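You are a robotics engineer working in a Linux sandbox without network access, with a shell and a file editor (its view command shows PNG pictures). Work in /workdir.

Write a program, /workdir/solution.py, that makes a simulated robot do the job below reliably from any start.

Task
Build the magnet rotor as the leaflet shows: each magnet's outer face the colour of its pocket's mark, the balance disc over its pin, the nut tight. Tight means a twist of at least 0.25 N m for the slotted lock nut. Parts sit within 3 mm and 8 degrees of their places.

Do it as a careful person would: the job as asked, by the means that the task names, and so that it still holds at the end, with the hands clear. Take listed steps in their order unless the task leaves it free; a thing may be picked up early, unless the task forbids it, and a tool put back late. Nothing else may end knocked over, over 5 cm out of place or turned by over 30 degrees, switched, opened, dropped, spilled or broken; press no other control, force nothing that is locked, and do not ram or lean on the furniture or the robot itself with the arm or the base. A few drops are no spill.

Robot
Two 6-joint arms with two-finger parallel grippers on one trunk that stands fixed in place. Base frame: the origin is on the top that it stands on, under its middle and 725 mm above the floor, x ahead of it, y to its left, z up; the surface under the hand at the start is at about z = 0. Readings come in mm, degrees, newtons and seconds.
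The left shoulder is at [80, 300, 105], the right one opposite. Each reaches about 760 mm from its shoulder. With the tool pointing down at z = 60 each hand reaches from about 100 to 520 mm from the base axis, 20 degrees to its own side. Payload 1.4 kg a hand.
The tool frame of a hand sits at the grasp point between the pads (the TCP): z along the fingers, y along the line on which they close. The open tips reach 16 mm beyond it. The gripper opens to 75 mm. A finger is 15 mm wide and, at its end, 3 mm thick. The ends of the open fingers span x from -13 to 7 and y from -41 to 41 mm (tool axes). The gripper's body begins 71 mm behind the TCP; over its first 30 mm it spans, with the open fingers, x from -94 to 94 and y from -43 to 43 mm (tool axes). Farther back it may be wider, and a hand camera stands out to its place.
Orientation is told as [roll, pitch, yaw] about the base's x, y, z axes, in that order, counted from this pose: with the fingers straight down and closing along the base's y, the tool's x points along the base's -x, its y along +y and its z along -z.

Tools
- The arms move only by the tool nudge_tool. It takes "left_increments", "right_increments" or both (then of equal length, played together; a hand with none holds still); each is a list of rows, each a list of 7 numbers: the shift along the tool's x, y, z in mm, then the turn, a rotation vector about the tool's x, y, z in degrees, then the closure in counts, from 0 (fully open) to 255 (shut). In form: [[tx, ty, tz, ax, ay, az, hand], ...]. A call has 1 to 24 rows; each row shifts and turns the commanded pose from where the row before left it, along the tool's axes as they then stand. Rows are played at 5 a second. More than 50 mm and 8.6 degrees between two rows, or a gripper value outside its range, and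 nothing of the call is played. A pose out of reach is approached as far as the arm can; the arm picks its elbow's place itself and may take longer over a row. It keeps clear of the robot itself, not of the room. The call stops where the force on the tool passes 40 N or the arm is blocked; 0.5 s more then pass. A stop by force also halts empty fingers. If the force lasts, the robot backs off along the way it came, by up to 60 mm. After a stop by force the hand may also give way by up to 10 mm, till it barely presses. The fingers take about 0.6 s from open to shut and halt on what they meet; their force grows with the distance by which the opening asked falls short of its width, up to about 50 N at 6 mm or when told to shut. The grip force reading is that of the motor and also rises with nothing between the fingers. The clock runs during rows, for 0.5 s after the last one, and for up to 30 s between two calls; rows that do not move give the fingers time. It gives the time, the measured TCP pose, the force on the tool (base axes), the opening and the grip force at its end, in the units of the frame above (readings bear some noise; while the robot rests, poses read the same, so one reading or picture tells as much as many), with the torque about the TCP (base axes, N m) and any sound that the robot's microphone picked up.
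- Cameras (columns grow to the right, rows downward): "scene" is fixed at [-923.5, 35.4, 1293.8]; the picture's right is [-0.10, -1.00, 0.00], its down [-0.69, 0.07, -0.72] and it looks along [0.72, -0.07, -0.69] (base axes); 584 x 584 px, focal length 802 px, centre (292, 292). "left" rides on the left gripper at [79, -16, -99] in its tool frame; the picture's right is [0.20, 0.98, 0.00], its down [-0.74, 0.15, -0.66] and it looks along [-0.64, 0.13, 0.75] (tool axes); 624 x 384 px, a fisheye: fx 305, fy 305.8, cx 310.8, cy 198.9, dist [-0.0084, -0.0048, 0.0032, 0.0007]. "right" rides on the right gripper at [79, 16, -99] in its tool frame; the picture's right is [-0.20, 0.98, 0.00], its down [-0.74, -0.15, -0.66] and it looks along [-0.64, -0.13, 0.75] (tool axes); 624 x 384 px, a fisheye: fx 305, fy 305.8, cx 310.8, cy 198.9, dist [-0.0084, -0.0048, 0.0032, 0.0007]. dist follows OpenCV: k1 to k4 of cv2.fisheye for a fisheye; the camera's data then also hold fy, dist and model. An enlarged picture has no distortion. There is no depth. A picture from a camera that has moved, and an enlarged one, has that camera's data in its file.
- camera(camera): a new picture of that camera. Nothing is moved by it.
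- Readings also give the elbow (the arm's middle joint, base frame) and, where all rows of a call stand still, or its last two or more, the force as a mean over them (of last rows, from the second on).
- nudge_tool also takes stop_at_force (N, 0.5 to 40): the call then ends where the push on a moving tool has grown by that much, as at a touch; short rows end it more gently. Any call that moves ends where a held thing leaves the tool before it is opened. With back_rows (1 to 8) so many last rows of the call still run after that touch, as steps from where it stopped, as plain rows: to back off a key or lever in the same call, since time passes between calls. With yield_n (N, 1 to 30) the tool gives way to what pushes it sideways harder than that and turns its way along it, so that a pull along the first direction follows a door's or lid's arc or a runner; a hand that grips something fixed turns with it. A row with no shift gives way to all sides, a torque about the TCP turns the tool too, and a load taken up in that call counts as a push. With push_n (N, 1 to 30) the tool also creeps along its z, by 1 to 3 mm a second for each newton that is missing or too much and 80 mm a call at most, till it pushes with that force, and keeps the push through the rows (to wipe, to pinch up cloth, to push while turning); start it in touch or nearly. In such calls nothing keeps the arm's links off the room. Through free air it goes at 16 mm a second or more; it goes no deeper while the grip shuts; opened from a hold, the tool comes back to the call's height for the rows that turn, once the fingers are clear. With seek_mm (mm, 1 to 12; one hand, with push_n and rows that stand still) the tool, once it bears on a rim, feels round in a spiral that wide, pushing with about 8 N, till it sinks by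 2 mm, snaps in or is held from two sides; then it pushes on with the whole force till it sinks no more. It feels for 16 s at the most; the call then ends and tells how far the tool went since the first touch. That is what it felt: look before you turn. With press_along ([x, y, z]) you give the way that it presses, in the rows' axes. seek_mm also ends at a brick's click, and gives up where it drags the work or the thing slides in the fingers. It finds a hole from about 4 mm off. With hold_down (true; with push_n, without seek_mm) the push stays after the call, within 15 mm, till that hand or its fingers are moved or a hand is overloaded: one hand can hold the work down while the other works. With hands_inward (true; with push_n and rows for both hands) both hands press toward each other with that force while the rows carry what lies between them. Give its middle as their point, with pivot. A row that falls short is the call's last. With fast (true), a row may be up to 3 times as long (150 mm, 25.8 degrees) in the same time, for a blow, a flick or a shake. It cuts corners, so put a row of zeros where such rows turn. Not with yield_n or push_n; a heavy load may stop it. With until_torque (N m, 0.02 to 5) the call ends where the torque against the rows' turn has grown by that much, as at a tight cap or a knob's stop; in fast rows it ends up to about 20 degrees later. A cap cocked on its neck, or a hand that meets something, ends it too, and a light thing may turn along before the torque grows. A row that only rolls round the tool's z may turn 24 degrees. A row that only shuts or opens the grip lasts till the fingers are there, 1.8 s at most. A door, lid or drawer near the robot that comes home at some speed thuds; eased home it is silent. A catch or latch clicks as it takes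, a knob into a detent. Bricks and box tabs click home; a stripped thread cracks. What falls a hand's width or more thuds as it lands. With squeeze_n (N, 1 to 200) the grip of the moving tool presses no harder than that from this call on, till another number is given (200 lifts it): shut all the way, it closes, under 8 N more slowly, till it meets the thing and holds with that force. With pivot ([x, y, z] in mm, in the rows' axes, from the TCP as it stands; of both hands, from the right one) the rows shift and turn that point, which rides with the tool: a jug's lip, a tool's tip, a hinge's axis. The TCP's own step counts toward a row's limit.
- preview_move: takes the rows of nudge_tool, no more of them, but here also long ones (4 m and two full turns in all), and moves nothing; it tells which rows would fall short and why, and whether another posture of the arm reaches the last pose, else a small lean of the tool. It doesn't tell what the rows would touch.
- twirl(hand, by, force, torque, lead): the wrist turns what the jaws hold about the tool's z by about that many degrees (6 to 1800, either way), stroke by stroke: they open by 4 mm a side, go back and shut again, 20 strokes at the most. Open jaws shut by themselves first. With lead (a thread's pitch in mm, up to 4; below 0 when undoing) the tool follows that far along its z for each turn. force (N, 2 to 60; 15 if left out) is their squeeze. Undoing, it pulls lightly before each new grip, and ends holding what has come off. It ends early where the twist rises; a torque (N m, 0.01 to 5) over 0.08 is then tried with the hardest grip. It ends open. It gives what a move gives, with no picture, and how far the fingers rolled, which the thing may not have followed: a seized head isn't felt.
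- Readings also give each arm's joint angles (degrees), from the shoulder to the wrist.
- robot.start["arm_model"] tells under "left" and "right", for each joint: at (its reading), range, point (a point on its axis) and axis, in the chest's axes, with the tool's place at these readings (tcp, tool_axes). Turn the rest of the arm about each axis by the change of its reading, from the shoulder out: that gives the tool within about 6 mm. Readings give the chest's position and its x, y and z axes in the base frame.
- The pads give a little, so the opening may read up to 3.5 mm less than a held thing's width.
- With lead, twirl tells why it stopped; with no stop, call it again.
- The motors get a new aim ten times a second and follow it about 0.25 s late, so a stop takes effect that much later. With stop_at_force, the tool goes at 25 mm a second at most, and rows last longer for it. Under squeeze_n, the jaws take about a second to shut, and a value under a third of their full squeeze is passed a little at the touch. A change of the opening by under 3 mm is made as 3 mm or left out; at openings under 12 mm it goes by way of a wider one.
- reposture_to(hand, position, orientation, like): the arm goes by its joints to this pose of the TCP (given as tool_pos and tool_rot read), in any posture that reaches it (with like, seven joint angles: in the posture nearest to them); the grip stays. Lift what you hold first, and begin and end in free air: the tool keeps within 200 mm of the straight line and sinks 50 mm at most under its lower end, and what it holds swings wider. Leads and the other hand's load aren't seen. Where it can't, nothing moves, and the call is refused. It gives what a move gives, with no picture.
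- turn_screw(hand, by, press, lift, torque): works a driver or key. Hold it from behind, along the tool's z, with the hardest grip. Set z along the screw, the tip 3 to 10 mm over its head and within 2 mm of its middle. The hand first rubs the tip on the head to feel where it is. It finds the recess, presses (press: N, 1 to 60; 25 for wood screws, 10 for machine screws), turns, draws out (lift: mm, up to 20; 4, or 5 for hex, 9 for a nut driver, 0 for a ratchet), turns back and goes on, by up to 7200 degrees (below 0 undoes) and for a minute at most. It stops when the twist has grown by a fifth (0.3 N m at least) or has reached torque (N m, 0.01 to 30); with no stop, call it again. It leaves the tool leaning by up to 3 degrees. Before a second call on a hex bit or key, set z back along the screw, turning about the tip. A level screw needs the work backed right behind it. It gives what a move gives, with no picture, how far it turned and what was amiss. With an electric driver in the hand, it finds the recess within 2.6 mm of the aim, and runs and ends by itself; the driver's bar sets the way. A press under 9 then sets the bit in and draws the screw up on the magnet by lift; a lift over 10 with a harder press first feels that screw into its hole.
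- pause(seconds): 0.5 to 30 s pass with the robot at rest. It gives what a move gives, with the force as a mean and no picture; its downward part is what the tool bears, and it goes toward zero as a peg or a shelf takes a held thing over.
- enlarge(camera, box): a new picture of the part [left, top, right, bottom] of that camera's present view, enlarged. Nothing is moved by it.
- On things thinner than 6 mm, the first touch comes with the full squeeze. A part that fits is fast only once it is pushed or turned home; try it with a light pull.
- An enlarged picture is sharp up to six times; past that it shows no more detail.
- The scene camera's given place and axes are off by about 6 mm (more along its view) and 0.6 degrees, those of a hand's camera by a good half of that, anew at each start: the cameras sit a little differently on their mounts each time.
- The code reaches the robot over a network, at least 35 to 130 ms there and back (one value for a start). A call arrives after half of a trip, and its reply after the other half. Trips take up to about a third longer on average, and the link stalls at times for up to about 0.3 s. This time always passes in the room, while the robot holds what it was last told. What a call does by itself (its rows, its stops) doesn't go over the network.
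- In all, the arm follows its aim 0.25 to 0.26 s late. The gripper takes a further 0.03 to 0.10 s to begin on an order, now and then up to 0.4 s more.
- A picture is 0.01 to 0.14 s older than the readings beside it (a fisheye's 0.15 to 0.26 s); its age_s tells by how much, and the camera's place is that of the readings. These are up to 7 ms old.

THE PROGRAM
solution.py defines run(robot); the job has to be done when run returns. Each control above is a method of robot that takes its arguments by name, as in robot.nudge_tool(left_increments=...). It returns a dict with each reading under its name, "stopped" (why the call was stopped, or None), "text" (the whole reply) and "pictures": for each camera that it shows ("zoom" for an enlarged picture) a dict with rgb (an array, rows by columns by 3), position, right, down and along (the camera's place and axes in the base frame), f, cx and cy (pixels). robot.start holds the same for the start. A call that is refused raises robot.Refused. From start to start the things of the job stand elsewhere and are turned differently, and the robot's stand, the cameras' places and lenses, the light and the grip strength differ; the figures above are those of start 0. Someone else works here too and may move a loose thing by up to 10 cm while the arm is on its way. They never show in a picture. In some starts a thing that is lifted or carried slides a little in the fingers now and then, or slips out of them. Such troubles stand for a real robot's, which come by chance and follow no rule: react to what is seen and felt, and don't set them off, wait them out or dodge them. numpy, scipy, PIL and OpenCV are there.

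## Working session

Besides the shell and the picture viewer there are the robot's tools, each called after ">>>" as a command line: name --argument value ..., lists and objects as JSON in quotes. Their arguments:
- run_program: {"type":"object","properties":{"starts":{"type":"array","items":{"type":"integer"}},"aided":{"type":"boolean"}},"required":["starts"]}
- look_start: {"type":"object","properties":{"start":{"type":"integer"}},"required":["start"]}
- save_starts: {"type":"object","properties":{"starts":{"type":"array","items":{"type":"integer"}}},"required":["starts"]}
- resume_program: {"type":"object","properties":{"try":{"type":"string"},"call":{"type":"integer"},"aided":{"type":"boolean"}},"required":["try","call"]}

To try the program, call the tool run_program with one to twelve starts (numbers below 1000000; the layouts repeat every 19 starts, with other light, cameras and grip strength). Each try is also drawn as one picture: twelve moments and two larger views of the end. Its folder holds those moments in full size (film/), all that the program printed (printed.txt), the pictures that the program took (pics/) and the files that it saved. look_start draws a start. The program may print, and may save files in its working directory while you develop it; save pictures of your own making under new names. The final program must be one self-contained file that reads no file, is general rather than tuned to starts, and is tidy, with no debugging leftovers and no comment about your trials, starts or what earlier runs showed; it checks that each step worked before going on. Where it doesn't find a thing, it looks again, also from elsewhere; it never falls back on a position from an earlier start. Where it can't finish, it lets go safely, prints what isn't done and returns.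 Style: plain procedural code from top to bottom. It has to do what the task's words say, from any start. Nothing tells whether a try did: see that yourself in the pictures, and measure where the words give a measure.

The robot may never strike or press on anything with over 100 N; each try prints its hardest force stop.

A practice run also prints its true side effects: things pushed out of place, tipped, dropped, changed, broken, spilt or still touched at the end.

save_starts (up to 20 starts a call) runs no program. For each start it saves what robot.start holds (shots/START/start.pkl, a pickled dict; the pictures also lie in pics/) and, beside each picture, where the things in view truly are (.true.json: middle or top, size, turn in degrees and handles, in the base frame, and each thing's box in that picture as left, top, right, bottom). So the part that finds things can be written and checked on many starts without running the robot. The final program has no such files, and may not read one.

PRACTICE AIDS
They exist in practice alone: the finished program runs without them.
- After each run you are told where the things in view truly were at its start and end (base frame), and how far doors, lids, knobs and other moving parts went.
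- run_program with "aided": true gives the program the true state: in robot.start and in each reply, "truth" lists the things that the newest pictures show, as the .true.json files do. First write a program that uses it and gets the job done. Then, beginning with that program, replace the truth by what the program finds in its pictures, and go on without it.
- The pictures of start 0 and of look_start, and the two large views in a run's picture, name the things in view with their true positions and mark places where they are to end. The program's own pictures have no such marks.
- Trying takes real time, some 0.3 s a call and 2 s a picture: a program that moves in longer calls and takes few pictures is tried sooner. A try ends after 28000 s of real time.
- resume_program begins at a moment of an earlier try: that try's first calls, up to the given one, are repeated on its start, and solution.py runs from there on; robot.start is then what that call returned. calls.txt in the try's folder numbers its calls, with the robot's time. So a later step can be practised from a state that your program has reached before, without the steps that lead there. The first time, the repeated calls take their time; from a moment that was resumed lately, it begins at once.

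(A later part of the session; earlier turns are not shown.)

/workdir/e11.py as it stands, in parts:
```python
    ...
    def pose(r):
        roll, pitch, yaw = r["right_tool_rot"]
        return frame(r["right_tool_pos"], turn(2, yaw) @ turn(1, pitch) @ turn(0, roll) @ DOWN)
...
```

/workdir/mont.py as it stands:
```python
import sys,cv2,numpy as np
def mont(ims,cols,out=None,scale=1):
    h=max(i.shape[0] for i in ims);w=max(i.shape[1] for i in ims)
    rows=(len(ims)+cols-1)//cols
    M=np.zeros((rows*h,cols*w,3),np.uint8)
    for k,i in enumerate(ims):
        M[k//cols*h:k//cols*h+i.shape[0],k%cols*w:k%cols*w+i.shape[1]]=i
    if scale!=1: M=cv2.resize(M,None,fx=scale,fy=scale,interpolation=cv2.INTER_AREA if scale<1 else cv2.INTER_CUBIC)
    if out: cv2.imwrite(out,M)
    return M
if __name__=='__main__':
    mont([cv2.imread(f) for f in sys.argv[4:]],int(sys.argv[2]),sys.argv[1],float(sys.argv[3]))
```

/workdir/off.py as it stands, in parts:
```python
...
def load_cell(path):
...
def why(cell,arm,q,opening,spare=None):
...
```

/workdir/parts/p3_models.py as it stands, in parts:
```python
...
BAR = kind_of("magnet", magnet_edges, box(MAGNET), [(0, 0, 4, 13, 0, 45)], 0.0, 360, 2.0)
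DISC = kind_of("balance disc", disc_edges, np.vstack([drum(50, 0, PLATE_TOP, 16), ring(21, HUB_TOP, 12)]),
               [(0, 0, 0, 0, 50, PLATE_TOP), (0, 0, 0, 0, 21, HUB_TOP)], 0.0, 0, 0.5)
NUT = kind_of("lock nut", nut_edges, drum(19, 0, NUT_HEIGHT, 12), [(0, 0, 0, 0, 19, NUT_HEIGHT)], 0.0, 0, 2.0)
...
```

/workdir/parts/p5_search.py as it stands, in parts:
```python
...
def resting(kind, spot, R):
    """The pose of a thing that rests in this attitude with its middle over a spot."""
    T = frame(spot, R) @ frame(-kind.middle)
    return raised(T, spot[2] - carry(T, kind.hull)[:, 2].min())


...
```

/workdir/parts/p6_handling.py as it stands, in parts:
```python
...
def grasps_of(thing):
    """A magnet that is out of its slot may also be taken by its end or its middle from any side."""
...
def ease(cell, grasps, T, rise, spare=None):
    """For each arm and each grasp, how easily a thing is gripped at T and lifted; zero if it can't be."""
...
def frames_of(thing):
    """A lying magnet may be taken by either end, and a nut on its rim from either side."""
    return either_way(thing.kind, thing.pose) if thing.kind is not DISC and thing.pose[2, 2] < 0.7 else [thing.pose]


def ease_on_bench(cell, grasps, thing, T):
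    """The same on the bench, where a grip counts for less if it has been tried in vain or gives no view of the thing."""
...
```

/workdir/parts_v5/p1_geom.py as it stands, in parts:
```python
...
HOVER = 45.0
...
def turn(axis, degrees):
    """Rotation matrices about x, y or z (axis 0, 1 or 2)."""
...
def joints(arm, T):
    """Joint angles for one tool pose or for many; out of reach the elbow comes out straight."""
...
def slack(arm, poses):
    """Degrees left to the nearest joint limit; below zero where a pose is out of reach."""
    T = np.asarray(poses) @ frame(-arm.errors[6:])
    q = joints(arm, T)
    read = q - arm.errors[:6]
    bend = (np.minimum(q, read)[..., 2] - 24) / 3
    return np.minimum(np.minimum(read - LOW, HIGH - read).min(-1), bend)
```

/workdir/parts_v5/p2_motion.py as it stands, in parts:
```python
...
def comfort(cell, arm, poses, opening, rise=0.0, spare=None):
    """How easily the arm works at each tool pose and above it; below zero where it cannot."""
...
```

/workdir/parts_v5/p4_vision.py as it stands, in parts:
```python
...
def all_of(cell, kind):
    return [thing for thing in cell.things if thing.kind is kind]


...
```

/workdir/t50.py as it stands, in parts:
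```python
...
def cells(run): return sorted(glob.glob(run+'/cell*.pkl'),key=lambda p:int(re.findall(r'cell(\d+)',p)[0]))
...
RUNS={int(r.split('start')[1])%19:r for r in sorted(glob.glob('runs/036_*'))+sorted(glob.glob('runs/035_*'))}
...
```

```bash
cd /workdir && cat parts/p2*.py; cat off.py
```

```text
# ---------------------------------------------------------------- clearance

def hand_spheres(arm, opening):
    """Spheres that fill the hand, as x, y, z and radius in the tool frame."""
    fingers = [[x, side * (opening / 2 + out), z, radius] for x, out, z, radius in FINGER for side in (-1, 1)]
    camera = [[79, arm.mount[1, 3], -99, 18], [45, 0.7 * arm.mount[1, 3], -105, 12], [15, 0, -110, 14]]
    return np.array(fingers + camera + PALM, float)


def link_spheres(arm, q):
    """Centres of spheres of LINK_RADIUS along the links, and the tool poses."""
    elbow, forearm_end, T = links(arm, q)
    shoulder = arm.foot + turn(2, q[..., 0]) @ SHOULDER
    wrist = T[..., :3, 3] + T[..., :3, :3] @ WRIST
    outward = (turn(2, q[..., 0]) @ turn(1, q[..., 1:4].sum(-1) - 180))[..., 0]
    centres = [shoulder + s * (elbow - shoulder) for s in (0.4, 0.7, 1.0)]
    centres += [elbow + s * (forearm_end - elbow) for s in (0.25, 0.5, 0.75, 1.0)]
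    return np.stack(centres + [wrist, wrist + 60 * outward], -2), T


def blocks_of(thing):
    """Upright rounded boxes round a thing: x, y, yaw, half sizes, corner radius, bottom, top."""
    T = thing.pose
    if T[2, 2] < 0.98:
        top = carry(T, thing.kind.hull)[:, 2].max()
        return [[*carry(T, thing.kind.middle)[:2], 0, 0, 0, thing.kind.radius, -50, top]]
    return [[*carry(T, [x, y, 0])[:2], heading(T[:3, 0]), half_x, half_y, radius, -50, T[2, 3] + top]
            for x, y, half_x, half_y, radius, top in thing.kind.blocks]


def obstacles(cell, arm, spare):
    """Blocks round all that an arm may hit; the other arm is parked whenever this one moves."""
    other = cell.arms[arm is cell.arms[0]]
    centres, T = link_spheres(other, other.parked)
    spheres = [(centre, LINK_RADIUS) for centre in centres]
    spheres += [(centre, 70) for centre in carry(T, [[-20, 0, -30], [-50, 0, -90], [50, 0, -99]])]
    rows = [[x, y, 0, 0, 0, radius, z - radius, z + radius] for (x, y, z), radius in spheres]
    rows += [[0, 0, 0, *size] for size in TRUNK] + [[*other.foot[:2], 0, *size] for size in FOOT]
    for thing in cell.things + cell.scenery:
        if thing is not spare and thing is not arm.load:
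            rows += blocks_of(thing)
    return rows


def gaps(points, blocks):
    """Distance from each point to the nearest block or to the bench."""
    x, y, z = np.moveaxis(np.asarray(points, np.float32), -1, 0)
    least = z.copy()
    for bx, by, yaw, half_x, half_y, radius, bottom, top in np.array(blocks, np.float32):
        cos, sin = np.cos(np.radians(yaw)), np.sin(np.radians(yaw))
        u, v = abs((x - bx) * cos + (y - by) * sin) - half_x, abs((y - by) * cos - (x - bx) * sin) - half_y
        side = np.hypot(u.clip(0), v.clip(0)) + np.maximum(u, v).clip(max=0) - radius
        level = np.maximum(z - top, bottom - z)
        least = np.minimum(least, np.hypot(side.clip(0), level.clip(0)) + np.maximum(side, level).clip(max=0))
    return least


def clearance(cell, arm, q, opening, spare=None, fine=False):
    """The smallest gap round the arm at each set of true joint angles.

    Fine work brings the fingertips close to things on purpose, so there their gaps count for more.
    """
    blocks = obstacles(cell, arm, spare)
    centres, T = link_spheres(arm, q)
    spheres = hand_spheres(arm, opening)
    if arm.load is not None and not fine:
        points = carry(arm.hold, arm.load.kind.hull)
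        spheres = np.vstack([spheres, np.column_stack([points, np.zeros(len(points))])])
    points = np.einsum("nij,sj->nsi", T[:, :3, :3], spheres[:, :3]) + T[:, None, :3, 3]
    shoulder = arm.foot + turn(2, q[:, :1]) @ SHOULDER
    hand = np.minimum(gaps(points, blocks + [[*arm.foot[:2], 0, *size] for size in FOOT]),
                      norm(points - shoulder, axis=2) - SHOULDER_RADIUS) - spheres[:, 3]
    if fine:
        hand *= np.clip(25 / spheres[:, 3], 1, 10)
    return np.minimum(hand.min(1), gaps(centres, blocks).min(1) - LINK_RADIUS)


def comfort(cell, arm, poses, opening, rise=0.0, spare=None):
    """How easily the arm works at each tool pose and above it; below zero where it cannot."""
    score = np.minimum(4 * np.minimum(slack(arm, poses), slack(arm, raised(poses, rise))) - 8, 25)
    for height in {0.0, rise}:
        fit = score > 0
        if fit.any():
            q = joints(arm, raised(poses[fit], height))
            score[fit] = np.minimum(score[fit], clearance(cell, arm, q, opening, spare, fine=True))
    return score


def within_reach(cell, arm, T):
    q = joints(arm, T[None])
    return slack(arm, T) > 0 and clearance(cell, arm, q, arm.width, fine=True)[0] > -2


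# ---------------------------------------------------------------- moving

def listen(cell, reply):
    for arm in cell.arms:
        roll, pitch, yaw = reply[arm.name + "_tool_rot"]
        arm.reading = frame(reply[arm.name + "_tool_pos"], turn(2, yaw) @ turn(1, pitch) @ turn(0, roll) @ DOWN)
        arm.width = reply[arm.name + "_width"]
        arm.moment = np.array(reply[arm.name + "_moment"])


def play(cell, arm, path, rest=0, **options):
    """Command these sets of joint readings, one a row. Tells whether the arm got through them."""
    poses = list(links(arm, np.reshape(path, (-1, 6)))[2])
    poses += [poses[-1] if poses else arm.command] * rest
    closure = int(round(255 * (1 - arm.opening / OPEN)))
    for first in range(0, len(poses), 24):
        rows, command = [], arm.command
        for T in poses[first:first + 24]:
            step = (step_between(command, T) / ROW_GRAIN).round() * ROW_GRAIN
            rows.append([*step.tolist(), closure])
            command = command @ step_pose(step)
        reply = cell.robot.nudge_tool(**{arm.name + "_increments": rows}, **options)
        listen(cell, reply)
        cut_short = bool(reply["stopped"]) or "out of reach" in reply["text"]
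        arm.command = arm.reading if cut_short else command
        if arm.load is not None and arm.width < arm.grasp.width - 5:
            lose_load(cell, arm)
        if cut_short:
            return False
    return True


def lose_load(cell, arm):
    thing, arm.load, arm.sag = arm.load, None, arm.bare_sag
    mislay(cell, thing, tool(arm) @ arm.hold)
    raise Trouble(f"the {thing.kind.name} slipped out of the fingers")


def mislay(cell, thing, T):
    """Put a thing, last known to be near T, on the list of those to look for."""
    cell.things = [other for other in cell.things if thing not in (other, other.holder)]
    thing.pose, thing.holder, thing.sighting = T, None, None
    cell.missing.append(thing)


def paced(arm, corners, millimetres, degrees):
    """Joint angles along the straight lines between these, spaced by the tool's travel."""
    path = []
    for a, b in zip(corners, corners[1:]):
        T = links(arm, np.linspace(a, b, 13))[2]
        steps = np.array([step_between(A, B) for A, B in zip(T, T[1:])])
        count = 12 * max(norm(steps[:, :3], axis=1).max() / millimetres, norm(steps[:, 3:], axis=1).max() / degrees)
        path += list(np.linspace(a, b, int(np.ceil(count)) + 1)[1:])
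    return np.reshape(path, (-1, 6))


def swing(cell, arm, corners, millimetres=35.0, degrees=8.0, rest=1, **options):
    """Move by the joints through these readings."""
    aims, last = [joints(arm, arm.command)], joints(arm, arm.reading)
    for q in corners:
        lag = np.where(abs(q - last) > 0.15, FRICTION * np.sign(q - last), arm.lag)
        if (lag != arm.lag).any():
            aims.append(last + arm.sag + lag + 0.1 * (q - last))
        aims.append(q + arm.sag + lag)
        last, arm.lag = q, lag
    return play(cell, arm, paced(arm, np.clip(aims, LOW, HIGH), millimetres, degrees), rest, **options)


def glide(cell, arm, T, millimetres=10.0, rest=0, **options):
    """Move straight to a true tool pose."""
    start = tool(arm)
    shares = np.linspace(0, 1, 2 + int(norm(T[:3, 3] - start[:3, 3]) / 25))[1:]
    return swing(cell, arm, [joints_for(arm, blend(start, T, s)) for s in shares], millimetres, 5.0, rest, **options)


def float_to(cell, arm, T, millimetres=10.0):
    """Glide through free air, learn from the miss how the arm sags, and make up for it."""
    goal = joints_for(arm, T)
    for _ in range(3):
        moving = abs(goal - joints(arm, arm.reading)) > 0.6
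        through = glide(cell, arm, T, millimetres, rest=1)
        short = goal - joints(arm, arm.reading)
        say('float', step_between(T, tool(arm)), short * 10, moving * 1)
        if not through or apart(T, tool(arm)) < 2.5 and abs(T[2, 3] - tool(arm)[2, 3]) < 2.5:
            return
        arm.sag += 0.8 * short.clip(-2.5, 2.5) * moving


def settle(cell, arm, T, tolerance, point=(0, 0, 0), tries=6):
    """Work against the joints' friction until a point of the tool frame lies where it would at T."""
    goal = joints_for(arm, T)
    for _ in range(tries):
        miss = (carry(T, point) - carry(tool(arm), point)) * [1, 1, 0.7]
        if norm(miss) < tolerance and norm(step_between(tool(arm), T)[3:]) < 1.5:
            return True
        short = goal - joints(arm, arm.reading)
        pull = np.sign(short) * (joints(arm, arm.command) - joints(arm, arm.reading) - arm.sag)
        pull = np.where(abs(short) > 0.1, np.clip(pull, 0.6 * FRICTION, 3 * FRICTION), pull)
        arm.lag = np.sign(short) * pull
        play(cell, arm, paced(arm, [joints(arm, arm.command), goal + arm.sag + arm.lag], 20, 7), rest=1)
    return False


def rated_way(cell, arm, corners):
    """A way through these joint readings, with its smallest gap and a cost for all that it passes closely.

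    The wrist must also stay off the upright through the arm's foot, where the robot would lose its way.
    """
    path = np.vstack([np.linspace(a, b, 2 + int(abs(b - a).max())) for a, b in zip(corners, corners[1:])])
    wrist = links(arm, path * [0, 1, 1, 1, 1, 1])[2] @ np.r_[WRIST, 1]
    gap = np.minimum(clearance(cell, arm, path + arm.errors[:6], arm.opening), wrist[:, 0] - arm.foot[0] - 55)
    return Record(corners=corners, least=gap.min(), tight=(gap < 25).sum(), cost=((25 - gap).clip(0)**3).sum())


def route(cell, arm, goal):
    """Joint readings through which the arm gets to the goal: as low a way as stays well clear.

    Where no plain arch will do, the corners of the best one are shifted by trial and error.
    """
    start, ways = joints(arm, arm.reading), []
    wanted = min(25.0, clearance(cell, arm, np.array([start, goal]) + arm.errors[:6], arm.opening).min() - 1)
    for shares in sorted(itertools.product((0, 0.08, 0.2, 0.4, 0.7, 1), repeat=2), key=sum):
        arch = [q + share * np.r_[0, (PARKED - q)[1:5], 0] for q, share in zip((start, goal), shares)]
        ways.append(rated_way(cell, arm, [start, *arch, goal]))
        if ways[-1].least >= wanted and ways[-1].tight <= 8:
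            return ways[-1].corners[1:]
    best = min(ways, key=lambda way: way.cost)
    for scatter in (3, 6, 12) * 100:
        if best.least < min(wanted, 15):
            arch = cell.chance.normal(best.corners[1:3], scatter).clip(LOW + [3, 3, 14, 3, 3, 3], HIGH - 3)
            best = min(best, rated_way(cell, arm, [start, *arch, goal]), key=lambda way: way.cost)
    if best.least < min(wanted, 5):
        raise Trouble(f"the {arm.name} arm finds no clear way")
    return best.corners[1:]


def travel(cell, arm, goal, opening=None):
    """Go through free air to these joint readings, and learn by how much the arm sags there."""
    if goal is not arm.parked:
        park(cell, cell.arms[arm is cell.arms[0]])
    arm.opening = arm.opening if opening is None else opening
    for _ in range(2):
        through = swing(cell, arm, route(cell, arm, goal), 35.0 if arm.load is None else 28.0, rest=2)
        trail = joints(arm, arm.command) - joints(arm, arm.reading) - arm.sag
        say('travel', arm.name, goal, trail / FRICTION, arm.sag * 10)
        if not through or abs(trail).max() > 8:
            arm.command = arm.reading
            raise Trouble(f"the {arm.name} arm was stopped on its way")
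        arm.lag = np.where(abs(trail) > 0.5 * FRICTION, FRICTION * np.sign(trail), arm.lag)
        excess = trail - trail.clip(-1.3 * FRICTION, 1.3 * FRICTION)
        arm.sag += excess
        if abs(excess).max() < 1:
            return


def set_opening(cell, arm, opening, **options):
    arm.opening = min(opening, OPEN)
    play(cell, arm, [], rest=3, **options)


def park(cell, arm):
    if abs(joints(arm, arm.reading) - arm.parked).max() > 5:
        travel(cell, arm, arm.parked)
"""offline helpers: load the program as a module, reload views of a run"""
import subprocess,pickle,glob,json,cv2,numpy as np,importlib,sys,os
src=''.join(open(f).read() for f in sorted(glob.glob('/workdir/parts/p*.py')))
exec(compile(src,'prog','exec'))
def say(*a): print(*[f'{x:.2f}' if isinstance(x,(float,np.floating)) else x for x in a])
np.set_printoptions(precision=2,suppress=True,linewidth=200)
from mont import mont
def load_fits(run):
    log,fits,moves=pickle.load(open(run+'/dev.pkl','rb'))[:3]
    calls=[c for c,n,k,r in log if n in('enlarge','camera')]
    files=sorted((f for f in glob.glob(run+'/pics/*.png') if not os.path.basename(f).startswith('000')),key=lambda f:int(os.path.basename(f).split('_')[0]))
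    return log,fits,dict(zip(calls,files))
def fit_view(f,files):
    c=max(k for k in files if k<=f['call']);p=json.load(open(files[c][:-4]+'.json'));p['rgb']=cv2.imread(files[c])[:,:,::-1].copy()
    return view_of(p,f['pose'],f['bodies'])
def overlay(view,model,T,s=1,crop=False):
    im=cv2.resize(np.ascontiguousarray(np.uint8(view.rgb[:,:,::-1].clip(0,255))),None,fx=s,fy=s,interpolation=cv2.INTER_CUBIC);E=placed(visible_edges(view,model,T),T)
    if len(E)<3: return im
    sc=scale_at(view,T[:3,3]);seen,across,found=find_edges(view,E,.8*sc);uv=project(view,E[:,:3])
    for p,g in zip(uv,found&(norm(seen-uv,axis=1)<max(.5*sc,1))):
        cv2.circle(im,tuple(int(round(x)) for x in (p+.5)*s-.5),1,(0,255,0) if g else (255,0,255),-1)
    if crop:
        m=(uv.max(0)+uv.min(0))/2*s;h=int((uv.max(0)-uv.min(0)).max()*s*.6)
        im=cv2.getRectSubPix(im,(2*h,2*h),tuple(m));im=cv2.resize(im,(500,500))
    return im
_KINDS = dict(CORE=CORE, HOLDER=HOLDER, BAR=BAR, DISC=DISC, NUT=NUT, LEAFLET=LEAFLET, WALL=WALL)
def load_cell(path):
    def un(o, memo):
        if isinstance(o, tuple) and len(o) == 2 and isinstance(o[0], str) and o[0] == '@': return None if o[1] == 'robot' else _KINDS[o[1]]
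        if isinstance(o, dict) and '@' in o:
            if id(o) not in memo:
                memo[id(o)] = r = Record(); vars(r).update({k: un(v, memo) for k, v in o.items() if k != '@'})
            return memo[id(o)]
        if isinstance(o, list): return [un(v, memo) for v in o]
        return o
    c=un(pickle.load(open(path,'rb')), {});[(vars(a).setdefault('tried',[]),vars(a).setdefault('parked',PARKED+[40*np.sign(a.foot[1]),0,0,0,0,0])) for a in c.arms];vars(c).setdefault('scenery',[]);return c
def why(cell,arm,q,opening,spare=None):
    blocks=obstacles(cell,arm,spare);centres,TT=link_spheres(arm,q[None])
    sp=hand_spheres(arm,opening);pts=np.vstack([carry(TT[0],sp[:,:3]),centres[0]]);rad=np.r_[sp[:,3],[48]*9]
    out=[]
    for b in blocks+[[*arm.foot[:2], 0, *size] for size in FOOT]:
        g=gaps(pts+[0,0,1000],[[*b[:6],b[6]+1000,b[7]+1000]])-rad
        if list(b[:2])==list(arm.foot[:2]): g=g[:len(sp)]
        out.append((round(float(g.min()),1),int(g.argmin()),np.array(b,float).round().astype(int).tolist()))
    return sorted(out)[0]
```

```bash
cd /workdir && cat > t64.py <<'E'
import t50,off
from t50 import *
k=13
cell=load_cell(cells(RUNS[k])[1]);nut=all_of(cell,NUT)[0];P0=nut.pose
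cell.things=[t for t in cell.things if t.kind not in (BAR,DISC)]
print(P0[:3,3],cell.core.pose[:3,3],nut.holder)
for p in ([300,-183.,0],[75,-183.,0],[185,-123.,0]):
  for yaw in range(0,180,30):
    R=turn(2,yaw)@turn(1,90)
    nut.pose=resting(NUT,np.array(p),R)
    g=grasps_of(nut)
    out=[]
    for T in frames_of(nut):
        poses=T@np.array([x.pose for x in g]);tilts=np.degrees(np.arccos(np.clip(-poses[:,2,2],-1,1)))
        out.append(((tilts<56).sum(),ease(cell,g,T,HOVER,nut).max(1).round(),ease_on_bench(cell,g,nut,T).max(1).round()))
    print(p,yaw,nut.pose[:3,3],out)
E
python t64.py; grep -n "def resting" -A8 parts/p5*.py
```

```text
[380.15  20.91   0.  ] [330.62 163.97  99.  ] None
[300, -183.0, 0] 0 [ 293.5 -183.    19. ] [(np.int64(24), array([0., 0.]), array([0., 0.])), (np.int64(24), array([0., 0.]), array([0., 0.]))]
[300, -183.0, 0] 30 [ 294.37 -186.25   19.  ] [(np.int64(24), array([0., 0.]), array([0., 0.])), (np.int64(24), array([0., 0.]), array([0., 0.]))]
[300, -183.0, 0] 60 [ 296.75 -188.63   19.  ] [(np.int64(24), array([0., 0.]), array([0., 0.])), (np.int64(24), array([0., 0.]), array([0., 0.]))]
[300, -183.0, 0] 90 [ 300.  -189.5   19. ] [(np.int64(24), array([0., 0.]), array([0., 0.])), (np.int64(24), array([0., 0.]), array([0., 0.]))]
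[300, -183.0, 0] 120 [ 303.25 -188.63   19.  ] [(np.int64(24), array([0., 0.]), array([0., 0.])), (np.int64(24), array([0., 0.]), array([0., 0.]))]
[300, -183.0, 0] 150 [ 305.63 -186.25   19.  ] [(np.int64(24), array([0., 0.]), array([0., 0.])), (np.int64(24), array([0., 0.]), array([0., 0.]))]
[75, -183.0, 0] 0 [  68.5 -183.    19. ] [(np.int64(24), array([0., 0.]), array([0., 0.])), (np.int64(24), array([0., 0.]), array([0., 0.]))]
[75, -183.0, 0] 30 [  69.37 -186.25   19.  ] [(np.int64(24), array([0., 0.]), array([0., 0.])), (np.int64(24), array([0., 0.]), array([0., 0.]))]
[75, -183.0, 0] 60 [  71.75 -188.63   19.  ] [(np.int64(24), array([0., 0.]), array([0., 0.])), (np.int64(24), array([0., 0.]), array([0., 0.]))]
[75, -183.0, 0] 90 [  75.  -189.5   19. ] [(np.int64(24), array([0., 0.]), array([0., 0.])), (np.int64(24), array([0., 0.]), array([0., 0.]))]
[75, -183.0, 0] 120 [  78.25 -188.63   19.  ] [(np.int64(24), array([0., 0.]), array([0., 0.])), (np.int64(24), array([0., 0.]), array([0., 0.]))]
[75, -183.0, 0] 150 [  80.63 -186.25   19.  ] [(np.int64(24), array([0., 0.]), array([0., 0.])), (np.int64(24), array([0., 0.]), array([0., 0.]))]
[185, -123.0, 0] 0 [ 178.5 -123.    19. ] [(np.int64(24), array([0., 0.]), array([0., 0.])), (np.int64(24), array([0., 0.]), array([0., 0.]))]
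[185, -123.0, 0] 30 [ 179.37 -126.25   19.  ] [(np.int64(24), array([0., 0.]), array([0., 0.])), (np.int64(24), array([0., 0.]), array([0., 0.]))]
[185, -123.0, 0] 60 [ 181.75 -128.63   19.  ] [(np.int64(24), array([0., 0.]), array([0., 0.])), (np.int64(24), array([0., 0.]), array([0., 0.]))]
[185, -123.0, 0] 90 [ 185.  -129.5   19. ] [(np.int64(24), array([0., 0.]), array([0., 0.])), (np.int64(24), array([0., 0.]), array([0., 0.]))]
[185, -123.0, 0] 120 [ 188.25 -128.63   19.  ] [(np.int64(24), array([0., 0.]), array([0., 0.])), (np.int64(24), array([0., 0.]), array([0., 0.]))]
[185, -123.0, 0] 150 [ 190.63 -126.25   19.  ] [(np.int64(24), array([0., 0.]), array([0., 0.])), (np.int64(24), array([0., 0.]), array([0., 0.]))]
76:def resting(kind, spot, R):
77-    """The pose of a thing that rests in this attitude with its middle over a spot."""
78-    T = frame(spot, R) @ frame(-kind.middle)
79-    return raised(T, spot[2] - carry(T, kind.hull)[:, 2].min())
80-
81-
82-def attitudes(thing):
83-    """The ways in which a thing may stand; one that was dropped may lean on another, and the nut stand on its rim."""
84-    ways = [turn(2, yaw) for yaw in np.arange(0, thing.kind.period or 1, 6)]
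```

```bash
cd /workdir && cat > t64.py <<'E'
import t50,off
from t50 import *
k=13
cell=load_cell(cells(RUNS[k])[1]);nut=all_of(cell,NUT)[0];P0=nut.pose
cell.things=[t for t in cell.things if t.kind not in (BAR,DISC)]
p=[300,-183.,0];R=turn(2,0)@turn(1,90)
nut.pose=resting(NUT,np.array(p),R)
g=grasps_of(nut);arm=cell.arms[1]
for T in frames_of(nut):
    poses=T@np.array([x.pose for x in g]);tilts=np.degrees(np.arccos(np.clip(-poses[:,2,2],-1,1)))
    for i in np.flatnonzero(tilts<56)[::3]:
        P=poses[i];print(g[i].lean,tilts[i].round(),P[:3,3],P[:3,2],P[:3,0],slack(arm,P).round(),why(cell,arm,joints(arm,P),52,nut), comfort(cell,arm,P[None],52,HOVER,nut))
E
python t64.py
```

```text
35 55.0 [ 312.33 -183.     24.12] [-0.82  0.   -0.57] [-0.57  0.    0.82] -19.0 (-79.8, 46, [648, -8, -138, 215, 78, 10, -50, 170]) [-111.77]
50 40.0 [ 310.76 -183.     26.18] [-0.64  0.   -0.77] [-0.77  0.    0.64] -5.0 (-51.7, 48, [635, 6, -138, 215, 97, 10, -50, 104]) [-58.26]
45 46.0 [ 311.41 -184.14   25.44] [-0.71  0.12 -0.7 ] [-0.71 -0.12  0.7 ] -8.0 (-50.0, 46, [648, -8, -138, 215, 78, 10, -50, 170]) [-69.5]
45 48.0 [ 311.41 -185.24   25.15] [-0.71  0.24 -0.66] [-0.71 -0.24  0.66] -7.0 (-39.2, 46, [648, -8, -138, 215, 78, 10, -50, 170]) [-66.54]
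50 48.0 [ 310.76 -186.59   25.22] [-0.64  0.38 -0.66] [-0.77 -0.32  0.56] -2.0 (-14.6, 46, [648, -8, -138, 215, 78, 10, -50, 170]) [-47.29]
45 52.0 [ 311.41 -179.73   24.66] [-0.71 -0.35 -0.61] [-0.71  0.35  0.61] -20.0 (-102.1, 46, [654, -15, -138, 215, 68, 10, -50, 203]) [-117.33]
45 48.0 [ 311.41 -180.76   25.15] [-0.71 -0.24 -0.66] [-0.71  0.24  0.66] -16.0 (-88.7, 46, [654, -15, -138, 215, 68, 10, -50, 203]) [-100.59]
40 51.0 [ 311.93 -181.98   24.76] [-0.77 -0.11 -0.63] [-0.64  0.13  0.75] -17.0 (-82.7, 46, [654, -15, -138, 215, 68, 10, -50, 203]) [-103.49]
35 55.0 [ 287.67 -183.     24.12] [ 0.82  0.   -0.57] [0.57 0.   0.82] -17.0 (27.3, 39, [60, -300, 0, 0, 75, 43, -50, 58]) [-77.77]
50 40.0 [ 289.24 -183.     26.18] [ 0.64  0.   -0.77] [0.77 0.   0.64] -17.0 (46.5, 39, [60, -300, 0, 0, 75, 43, -50, 58]) [-77.75]
45 46.0 [ 288.59 -181.86   25.44] [ 0.71 -0.12 -0.7 ] [0.71 0.12 0.7 ] -16.0 (41.8, 39, [60, -300, 0, 0, 75, 43, -50, 58]) [-71.29]
45 48.0 [ 288.59 -180.76   25.15] [ 0.71 -0.24 -0.66] [0.71 0.24 0.66] -14.0 (45.7, 39, [60, -300, 0, 0, 75, 43, -50, 58]) [-63.96]
50 48.0 [ 289.24 -179.41   25.22] [ 0.64 -0.38 -0.66] [0.77 0.32 0.56] -10.0 (57.2, 38, [60, -300, 0, 0, 75, 43, -50, 58]) [-47.3]
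45 52.0 [ 288.59 -186.27   24.66] [ 0.71  0.35 -0.61] [ 0.71 -0.35  0.61] -14.0 (29.5, 39, [60, -300, 0, 0, 75, 43, -50, 58]) [-64.94]
45 48.0 [ 288.59 -185.24   25.15] [ 0.71  0.24 -0.66] [ 0.71 -0.24  0.66] -16.0 (31.8, 39, [60, -300, 0, 0, 75, 43, -50, 58]) [-72.25]
40 51.0 [ 288.07 -184.02   24.76] [ 0.77  0.11 -0.63] [ 0.64 -0.13  0.75] -16.0 (28.6, 39, [60, -300, 0, 0, 75, 43, -50, 58]) [-71.77]
```

```bash
cd /workdir && cat parts/p5*.py
```

```text
# ---------------------------------------------------------------- searching

CELL = 4.0
BENCH = np.pad(grid(CELL, 420, 640) + [360, 0], ((0, 0), (0, 1))).reshape(211, 321, 3)


def bench_charts(view, height):
    """Two maps of a level plane, 1 for yes, -1 for no and 0 where unseen: unlike the bench; red or blue."""
    points = BENCH + height * UP
    uv = project(view, points)
    seen = inside(view, uv) & in_sight(points, view.pose[:3, 3], view.bodies, 2)
    red, green, blue = np.moveaxis(np.log(sample(cv2.blur(view.rgb, (2, 2)), uv) + 5), -1, 0)
    tint = np.dstack([(red - blue) / 2, green - (red + blue) / 2, green])
    greenish = seen & (tint[..., 1] > 0.09)
    if greenish.sum() < 500:
        return 0.0 * seen, 0.0 * seen
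    warmer, greener, lighter = np.moveaxis(tint - np.median(tint[greenish], axis=0), -1, 0)
    unlike = np.maximum(np.hypot(warmer, greener) / 0.04 - 2.5, (-lighter - 0.65) / 0.15).clip(-1, 1)
    gaudy = np.float32(seen & (abs(warmer) > 0.17) & (greener < -0.2))
    gaudy = cv2.dilate(gaudy, cv2.getStructuringElement(cv2.MORPH_ELLIPSE, (7, 7)))
    return seen * unlike, 2 * cv2.GaussianBlur(gaudy, (0, 0), 1) - 1


def likeness(chart, within, around):
    """For each place on a map, how far it says yes at the points within and no at the points around."""
    kernel = np.zeros((151, 151), np.float32)
    for points, sign in ((within, 1), (around, -1)):
        np.add.at(kernel, tuple(np.round(points[:, :2] / CELL).astype(int).T + 75), sign / len(points) / 2)
    return cv2.filter2D(np.float32(chart), -1, kernel, borderType=cv2.BORDER_CONSTANT)


def rings(*radii):
    return np.vstack([ring(radius, 0, 80) for radius in radii])


def peaks(score):
    """Up to three places on the bench, well apart, where a map is highest and above zero."""
    spots = []
    while score.max() > 0 and len(spots) < 3:
        spots.append(BENCH[np.unravel_index(score.argmax(), score.shape)])
        say('spot', spots[-1], score.max())
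        score[norm(BENCH - spots[-1], axis=-1) < 60] = 0
    return spots


def likely_spots(cell, view, thing):
    """The places on the bench that look most like the core, a holder, the disc or the nut."""
    kind = thing.kind
    if thing.handled:
        scenery = [carry(other.pose, 1.06 * other.kind.hull) for other in cell.scenery]
        view = behind(view, view.bodies + core_bodies(cell) + scenery)
    unlike, gaudy = bench_charts(view, {CORE: CORE_TOP - 4, HOLDER: 25, DISC: 4, NUT: 7}[kind])
    if kind is CORE:
        return peaks(likeness(unlike, rings(25, 48), rings(70, 85)) + likeness(gaudy, rings(53), rings(20, 85)) - 1.1)
    if kind is HOLDER:
        return peaks(likeness(unlike, rings(25, 50), rings(85, 95)) + likeness(gaudy, rings(40), rings(85)) - 1.1)
    if kind is DISC:
        return peaks(likeness(unlike, rings(28, 42), rings(60, 66)) - 0.72 + 0.25 * thing.handled)
    return peaks(likeness(unlike, rings(14), rings(32, 38)) - 0.75 + 0.25 * thing.handled)


def magnet_spots(cell, view, near, reach):
    """The places round a point, on the bench or on the core, that show red or blue which belongs to nothing known."""
    on_bench = cv2.fillConvexPoly(0 * cell.room, cv2.convexHull(cv2.findNonZero(np.uint8(cell.room > 20))), 1)
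    on_core = norm((BENCH - cell.core.pose[:3, 3])[..., :2], axis=-1) < 75
    spots = []
    for height, region in ((HOLDER_TOP + 2, on_bench), (CORE_TOP + 6, on_core)):
        colours, telling = strange_colours(cell, view, BENCH + height * UP)
        area = CELL**2 * np.float32(abs(colours) * telling * region * (norm(BENCH - near, axis=-1) < reach))
        spots += [spot + height * UP for spot in peaks(121 * cv2.blur(area, (11, 11)) - 100)]
    return spots


def resting(kind, spot, R):
    """The pose of a thing that rests in this attitude with its middle over a spot."""
    T = frame(spot, R) @ frame(-kind.middle)
    return raised(T, spot[2] - carry(T, kind.hull)[:, 2].min())


def attitudes(thing):
    """The ways in which a thing may stand; one that was dropped may lean on another, and the nut stand on its rim."""
    ways = [turn(2, yaw) for yaw in np.arange(0, thing.kind.period or 1, 6)]
    if thing.handled:
        ways += [turn(2, yaw) @ turn(1, tilt) for yaw in range(0, 360, 30) for tilt in (12, 24)]
        ways += [turn(2, yaw) @ turn(1, 90) for yaw in range(0, 180, 10) if thing.kind is NUT]
    return ways


def slot_colours(view, T):
    return [painted(view, T @ flat(slot), 22) for slot in SLOTS]


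def fit_holder(view, holder, T):
    """A holder's outline is nearly square, so its magnets decide how it stands. Returns its pose and the fit's quality."""
    turned = locate(view, holder, holder_edges, [T @ flat((0, 0, 0), 90)], 8)[0]
    T = max(T, turned, key=lambda T: norm([colour or 0 for colour in slot_colours(view, T)]))
    slots = [slot for slot, colour in zip(SLOTS, slot_colours(view, T)) if abs(colour or 0) > 0.3]
    if not slots:
        return T, 0.0
    return locate(view, holder, lambda eye: holder_edges(eye, slots), [spun(T, (0, 0, 0), yaw) for yaw in (-4, 0, 4)], 12)


def read_slots(cell, holder, T):
    """Note which slots of a holder, just seen at T, bear a magnet, and which way round."""
    say('slots', slot_colours(holder.view, T))
    for slot, colour in zip(SLOTS, slot_colours(holder.view, T)):
        known = [magnet for magnet in riders(cell, holder) if apart(magnet.slot, slot) < 1]
        if colour is not None and abs(colour) > 0.6:
            magnet = known[0] if known else new_thing(BAR, holder=holder)
            magnet.slot = flat(slot, 180 * (colour < 0))
            magnet.pose = holder.pose @ magnet.slot
            cell.things += [] if known else [magnet]
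        elif colour is not None and abs(colour) < 0.15 and known:
            cell.things.remove(known[0])


def read_pockets(cell, T):
    """Note which pockets of the core, just seen at T, have a magnet flush in them, the right way round.

    Returns how well each pocket bears that out; None for one that is hidden.
    """
    view = behind(cell.core.view, cell.core.view.bodies + core_bodies(cell)[1:])
    colours = [painted(view, T @ pocket(index, -MAGNET[2]), MAGNET[2]) for index in range(8)]
    say('pockets', [c if c is None else round(float(c), 2) for c in colours])
    cell.filled |= {index for index, colour in enumerate(colours) if colour is not None and colour > 0.6}
    return colours


def count_magnets(cell):
    """Keep no more magnets on the missing list than are unaccounted for, and at least one if any is."""
    if len(cell.filled) + len(all_of(cell, BAR)) > 8:
        for magnet in all_of(cell, BAR):
            if magnet.holder is None:
                mislay(cell, magnet, magnet.pose)
    lacking = max(0, 8 - len(cell.filled) - len(all_of(cell, BAR)))
    for magnet in [thing for thing in cell.missing if thing.kind is BAR][lacking:]:
        cell.missing.remove(magnet)
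    if lacking and not cell.missing:
        cell.missing.append(new_thing(BAR, min(all_of(cell, HOLDER), key=lambda holder: len(riders(cell, holder))).pose))


def recover(cell, thing):
    cell.missing.remove(thing)
    cell.things.append(thing)


def plausible(cell, thing, T):
    """Whether a thing may truly lie as it was fitted, and isn't one that is known already."""
    if thing.handled:
        lowest = carry(T, thing.kind.hull)[:, 2].min()
        return -12 < lowest < (CORE_TOP + 25 if apart(T, cell.core.pose) < 75 else 52)
    twin = any(apart(T, other.pose) < 105 for other in all_of(cell, thing.kind))
    return abs(T[2, 3] - thing.kind.level) < 70 and T[2, 2] > 0.98 and not twin


def identify(cell, arm, thing, spot, span=0.0):
    """Look closely whether a missing thing is at this spot, and take it in if so."""
    kind = thing.kind
    guesses = [resting(kind, spot, R) if thing.handled else frame(spot + kind.level * UP, R) for R in attitudes(thing)]
    span += 12 + kind.radius / 4
    view = close_up(cell, arm, carry(guesses[0], kind.hull), span + 15 * thing.handled + 4)
    if view is None:
        return False
    view = behind(view, view.bodies + core_bodies(cell))
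    T, quality = locate(view, thing, kind.edges, guesses, span)
    if kind is HOLDER:
        T, quality = fit_holder(view, thing, T)
    say('identify', kind.name, quality, T[:3, 3], T[2, :3], _true(kind.name, T[:3, 3]))
    if quality < 0.7 or len(visible_edges(view, kind.edges, T)) < 60 or not plausible(cell, thing, T):
        return False
    recover(cell, thing)
    thing.view = view
    read_details(cell, thing, note(cell, arm, thing, T))
    return True


def read_details(cell, thing, T):
    """Read a holder's slots, the core's pockets or the disc's hole. Returns the pose, the disc's with x to the hole."""
    if thing.kind is HOLDER:
        read_slots(cell, thing, T)
    if thing.kind is CORE:
        read_pockets(cell, T)
    spin = flat((0, 0, 0), (hole_turn(thing.view, T) or 0) if thing.kind is DISC else 0)
    thing.pose = thing.pose @ spin
    if thing.sighting is not None:
        thing.sighting.seen = thing.sighting.seen @ spin
    return T @ spin


def look_in_fixtures(cell, arm, thing):
    """See whether a missing thing has come to sit in a slot, in a pocket or on the shaft. Tells whether it has."""
    for base in [cell.core] + (all_of(cell, HOLDER) if thing.kind is BAR else []):
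        T = measure(cell, arm, base, 20) if in_view(arm, base) else None
        if T is not None and thing.kind is BAR:
            read_details(cell, base, T)
            count_magnets(cell)
        elif T is not None and measure_on_shaft(cell, thing, T):
            recover(cell, thing)
        if thing not in cell.missing:
            return True
    return False


def scan(cell, arm, things):
    """Take a wide picture and follow up whatever in it may be one of these missing things."""
    picture = cell.robot.camera(camera=arm.name)["pictures"][arm.name]
    for thing in things:
        for spot in likely_spots(cell, hand_view(arm, picture), thing):
            taken = any(apart(spot, other.pose) < other.kind.radius * 0.8 for other in cell.things)
            if (thing.handled or not taken) and identify(cell, arm, thing, spot):
                break
    return picture


def make_out_magnet(cell, magnet, spot):
    """Look at a spot from several sides for a missing magnet, however it lies, and take it in. Tells whether it has."""
    space, clues = (grid(2.0, 64, 64, 40) + spot + 10 * UP).reshape(65, 65, 41, 3), []
    for arm, q in stations(cell, new_thing(BAR, flat(spot - BAR.middle)), 130)[:6]:
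        travel(cell, arm, q, OPEN)
        if look_in_fixtures(cell, arm, magnet):
            return True
        view = close_up(cell, arm, space[::64, ::64, ::40].reshape(-1, 3))
        clues.append((view.pose[:3, 3], *strange_colours(cell, view, space)))
        if len(clues) < 3:
            continue
        T, hits, misses = fit_colours(cell, space, clues)
        say('colours', spot, carry(T, BAR.middle), T[2, :3], hits, misses, _true('magnet', carry(T, BAR.middle)))
        if (hits > 100).sum() >= 2 and hits.sum() > 4 * misses.sum() and plausible(cell, magnet, T):
            magnet.pose = either_way(BAR, T)[0]
            if measure(cell, arm, magnet, 8) is not None:
                recover(cell, magnet)
                return True
    return False


def lookouts(cell, arm, swings):
    """Joint readings high above the bench with the camera looking down."""
    inward = -np.sign(arm.foot[1])
    q = np.array([[inward * swing, *PARKED[1:4], 30 * side, -108 * side] for side in (1, -1) for swing in swings[::side]])
    return q[clearance(cell, arm, q, OPEN) > 30]


def find_leaflet(chart):
    """The leaflet's pose, by its lower edge and its two ends."""
    def patch(ys, near, far):
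        return np.array([(side * x, y, 0) for y in ys for x in range(near, far, 4) for side in (-1, 1)])

    within = np.vstack([patch((-84, -70), 0, 200), patch(range(-88, -60, 2), 170, 200)])
    around = np.vstack([patch((-108, -122), 0, 200), patch(range(-104, -76, 2), 225, 255)])
    scores = np.array([likeness(chart.clip(-1, 1), within @ turn(2, yaw).T, around @ turn(2, yaw).T)
                       for yaw in range(0, 360, 3)])
    step, *place = np.unravel_index(scores.argmax(), scores.shape)
    say('leaflet', BENCH[tuple(place)], 3 * step, scores.max())
    return flat(BENCH[tuple(place)], 3 * step)


def find_wall(charts, leaflet):
    """The pose of the wall behind the leaflet, by the step that its foot makes on the maps."""
    local = np.broadcast_to(carry(inv(leaflet), BENCH), charts.shape + (3,))
    seen, steps = (charts != 0) & (abs(local[..., 0]) > 250), []
    for yaw in range(-30, 31, 2):
        strips = (local[seen] @ turn(2, yaw)[:, 1] / CELL).clip(0, 109).astype(int)
        profile = np.bincount(strips, charts[seen], 110) / (np.bincount(strips, minlength=110) + 20)
        steps.append(np.convolve(profile, np.repeat([1, -1], 8), "same")[20:100])
    step, strip = np.unravel_index(np.argmax(steps), np.shape(steps))
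    say('wall', 2 * step - 30, CELL * (strip + 20), np.max(steps) / 8)
    return leaflet @ flat((0, 0, 0), 2 * step - 30) @ frame((0, CELL * (strip + 20), 0))


def survey(cell):
    """Look over the whole bench with both hands; note where it is bare, and what the arms must keep clear of."""
    shots = []
    for arm in cell.arms:
        for q in lookouts(cell, arm, (10, 40, 70)):
            travel(cell, arm, q, OPEN)
            known = cell.core in cell.things
            shots.append((arm, arm.reading, scan(cell, arm, list(cell.missing))))
            if known and in_view(arm, cell.core):
                measure(cell, arm, cell.core, 45)
    charts = np.array([bench_charts(hand_view(Record(**{**vars(arm), "reading": reading}), picture), 0)[0]
                       for arm, reading, picture in shots], np.float32)
    chart = (charts + charts.clip(max=0)).sum(0) / 2
    leaflet = find_leaflet(chart)
    cell.scenery = [new_thing(LEAFLET, leaflet), new_thing(WALL, find_wall(charts, leaflet))]
    cell.room = CELL * cv2.distanceTransform(np.uint8(cv2.blur(chart, (5, 5)) < -0.1), cv2.DIST_L2, 5)


def in_view(arm, thing):
    T, points = tool(arm), carry(thing.pose, thing.kind.hull)
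    camera = T @ arm.mount
    framed = inside(arm.lens, pixels(arm.lens, carry(inv(camera), points)))
    return np.mean(framed & in_sight(points, camera[:3, 3], [carry(T, body) for body in finger_bodies(arm.width)], 2)) > 0.9


def stations(cell, thing, nearest):
    """Arms and joint readings for looking at a thing, those of the nearer arm first."""
    arms = sorted(cell.arms, key=lambda arm: apart(arm.foot, thing.pose))
    return [(arm, q) for arm in arms for q in viewpoints(cell, arm, thing, nearest)]


def search_for(cell, thing):
    """Look for a missing thing: first round the place where it was last known to be, then everywhere.

    A magnet that doesn't show nearby is left for later while there are others, which may well hide it.
    """
    looks, hints, checked = [], [], []
    if thing.pose is not None:
        below = thing.pose[:3, 3] * [1, 1, 0]
        by_core = thing.handled and apart(below, cell.core.pose) < 110
        looks = stations(cell, cell.core if by_core else new_thing(thing.kind, flat(below)), 200)[:5]
        hints = [below] * thing.handled + [cell.core.pose[:3, 3]] * int(by_core)
    close_looks = len(looks)
    for swings, arm in itertools.product(((-25, 25, 55), (10, 40, 70)), cell.arms):
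        looks += [(arm, q) for q in lookouts(cell, arm, swings)]
    for count, (arm, q) in enumerate(looks):
        if count >= close_looks and thing.kind is BAR and all_of(cell, BAR):
            return
        travel(cell, arm, q, OPEN)
        if thing.handled and look_in_fixtures(cell, arm, thing):
            return
        if thing.kind is BAR:
            view = hand_view(arm, scan(cell, arm, []))
            for spot in magnet_spots(cell, view, below, 200 if count < close_looks else np.inf):
                if all(norm(spot - old) > 40 for old in checked) and make_out_magnet(cell, thing, spot):
                    return
                checked.append(spot)
        else:
            scan(cell, arm, [thing])
            if thing not in cell.missing or any(identify(cell, arm, thing, spot, 40) for spot in hints):
                return
    raise Trouble(f"the {thing.kind.name} is not to be found")


def search(cell):
    """Look for all that is missing, the magnets last."""
    for kind in (CORE, HOLDER, DISC, NUT, BAR):
        count_magnets(cell)
        for thing in list(cell.missing):
            if thing.kind is kind and thing in cell.missing:
                search_for(cell, thing)
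```

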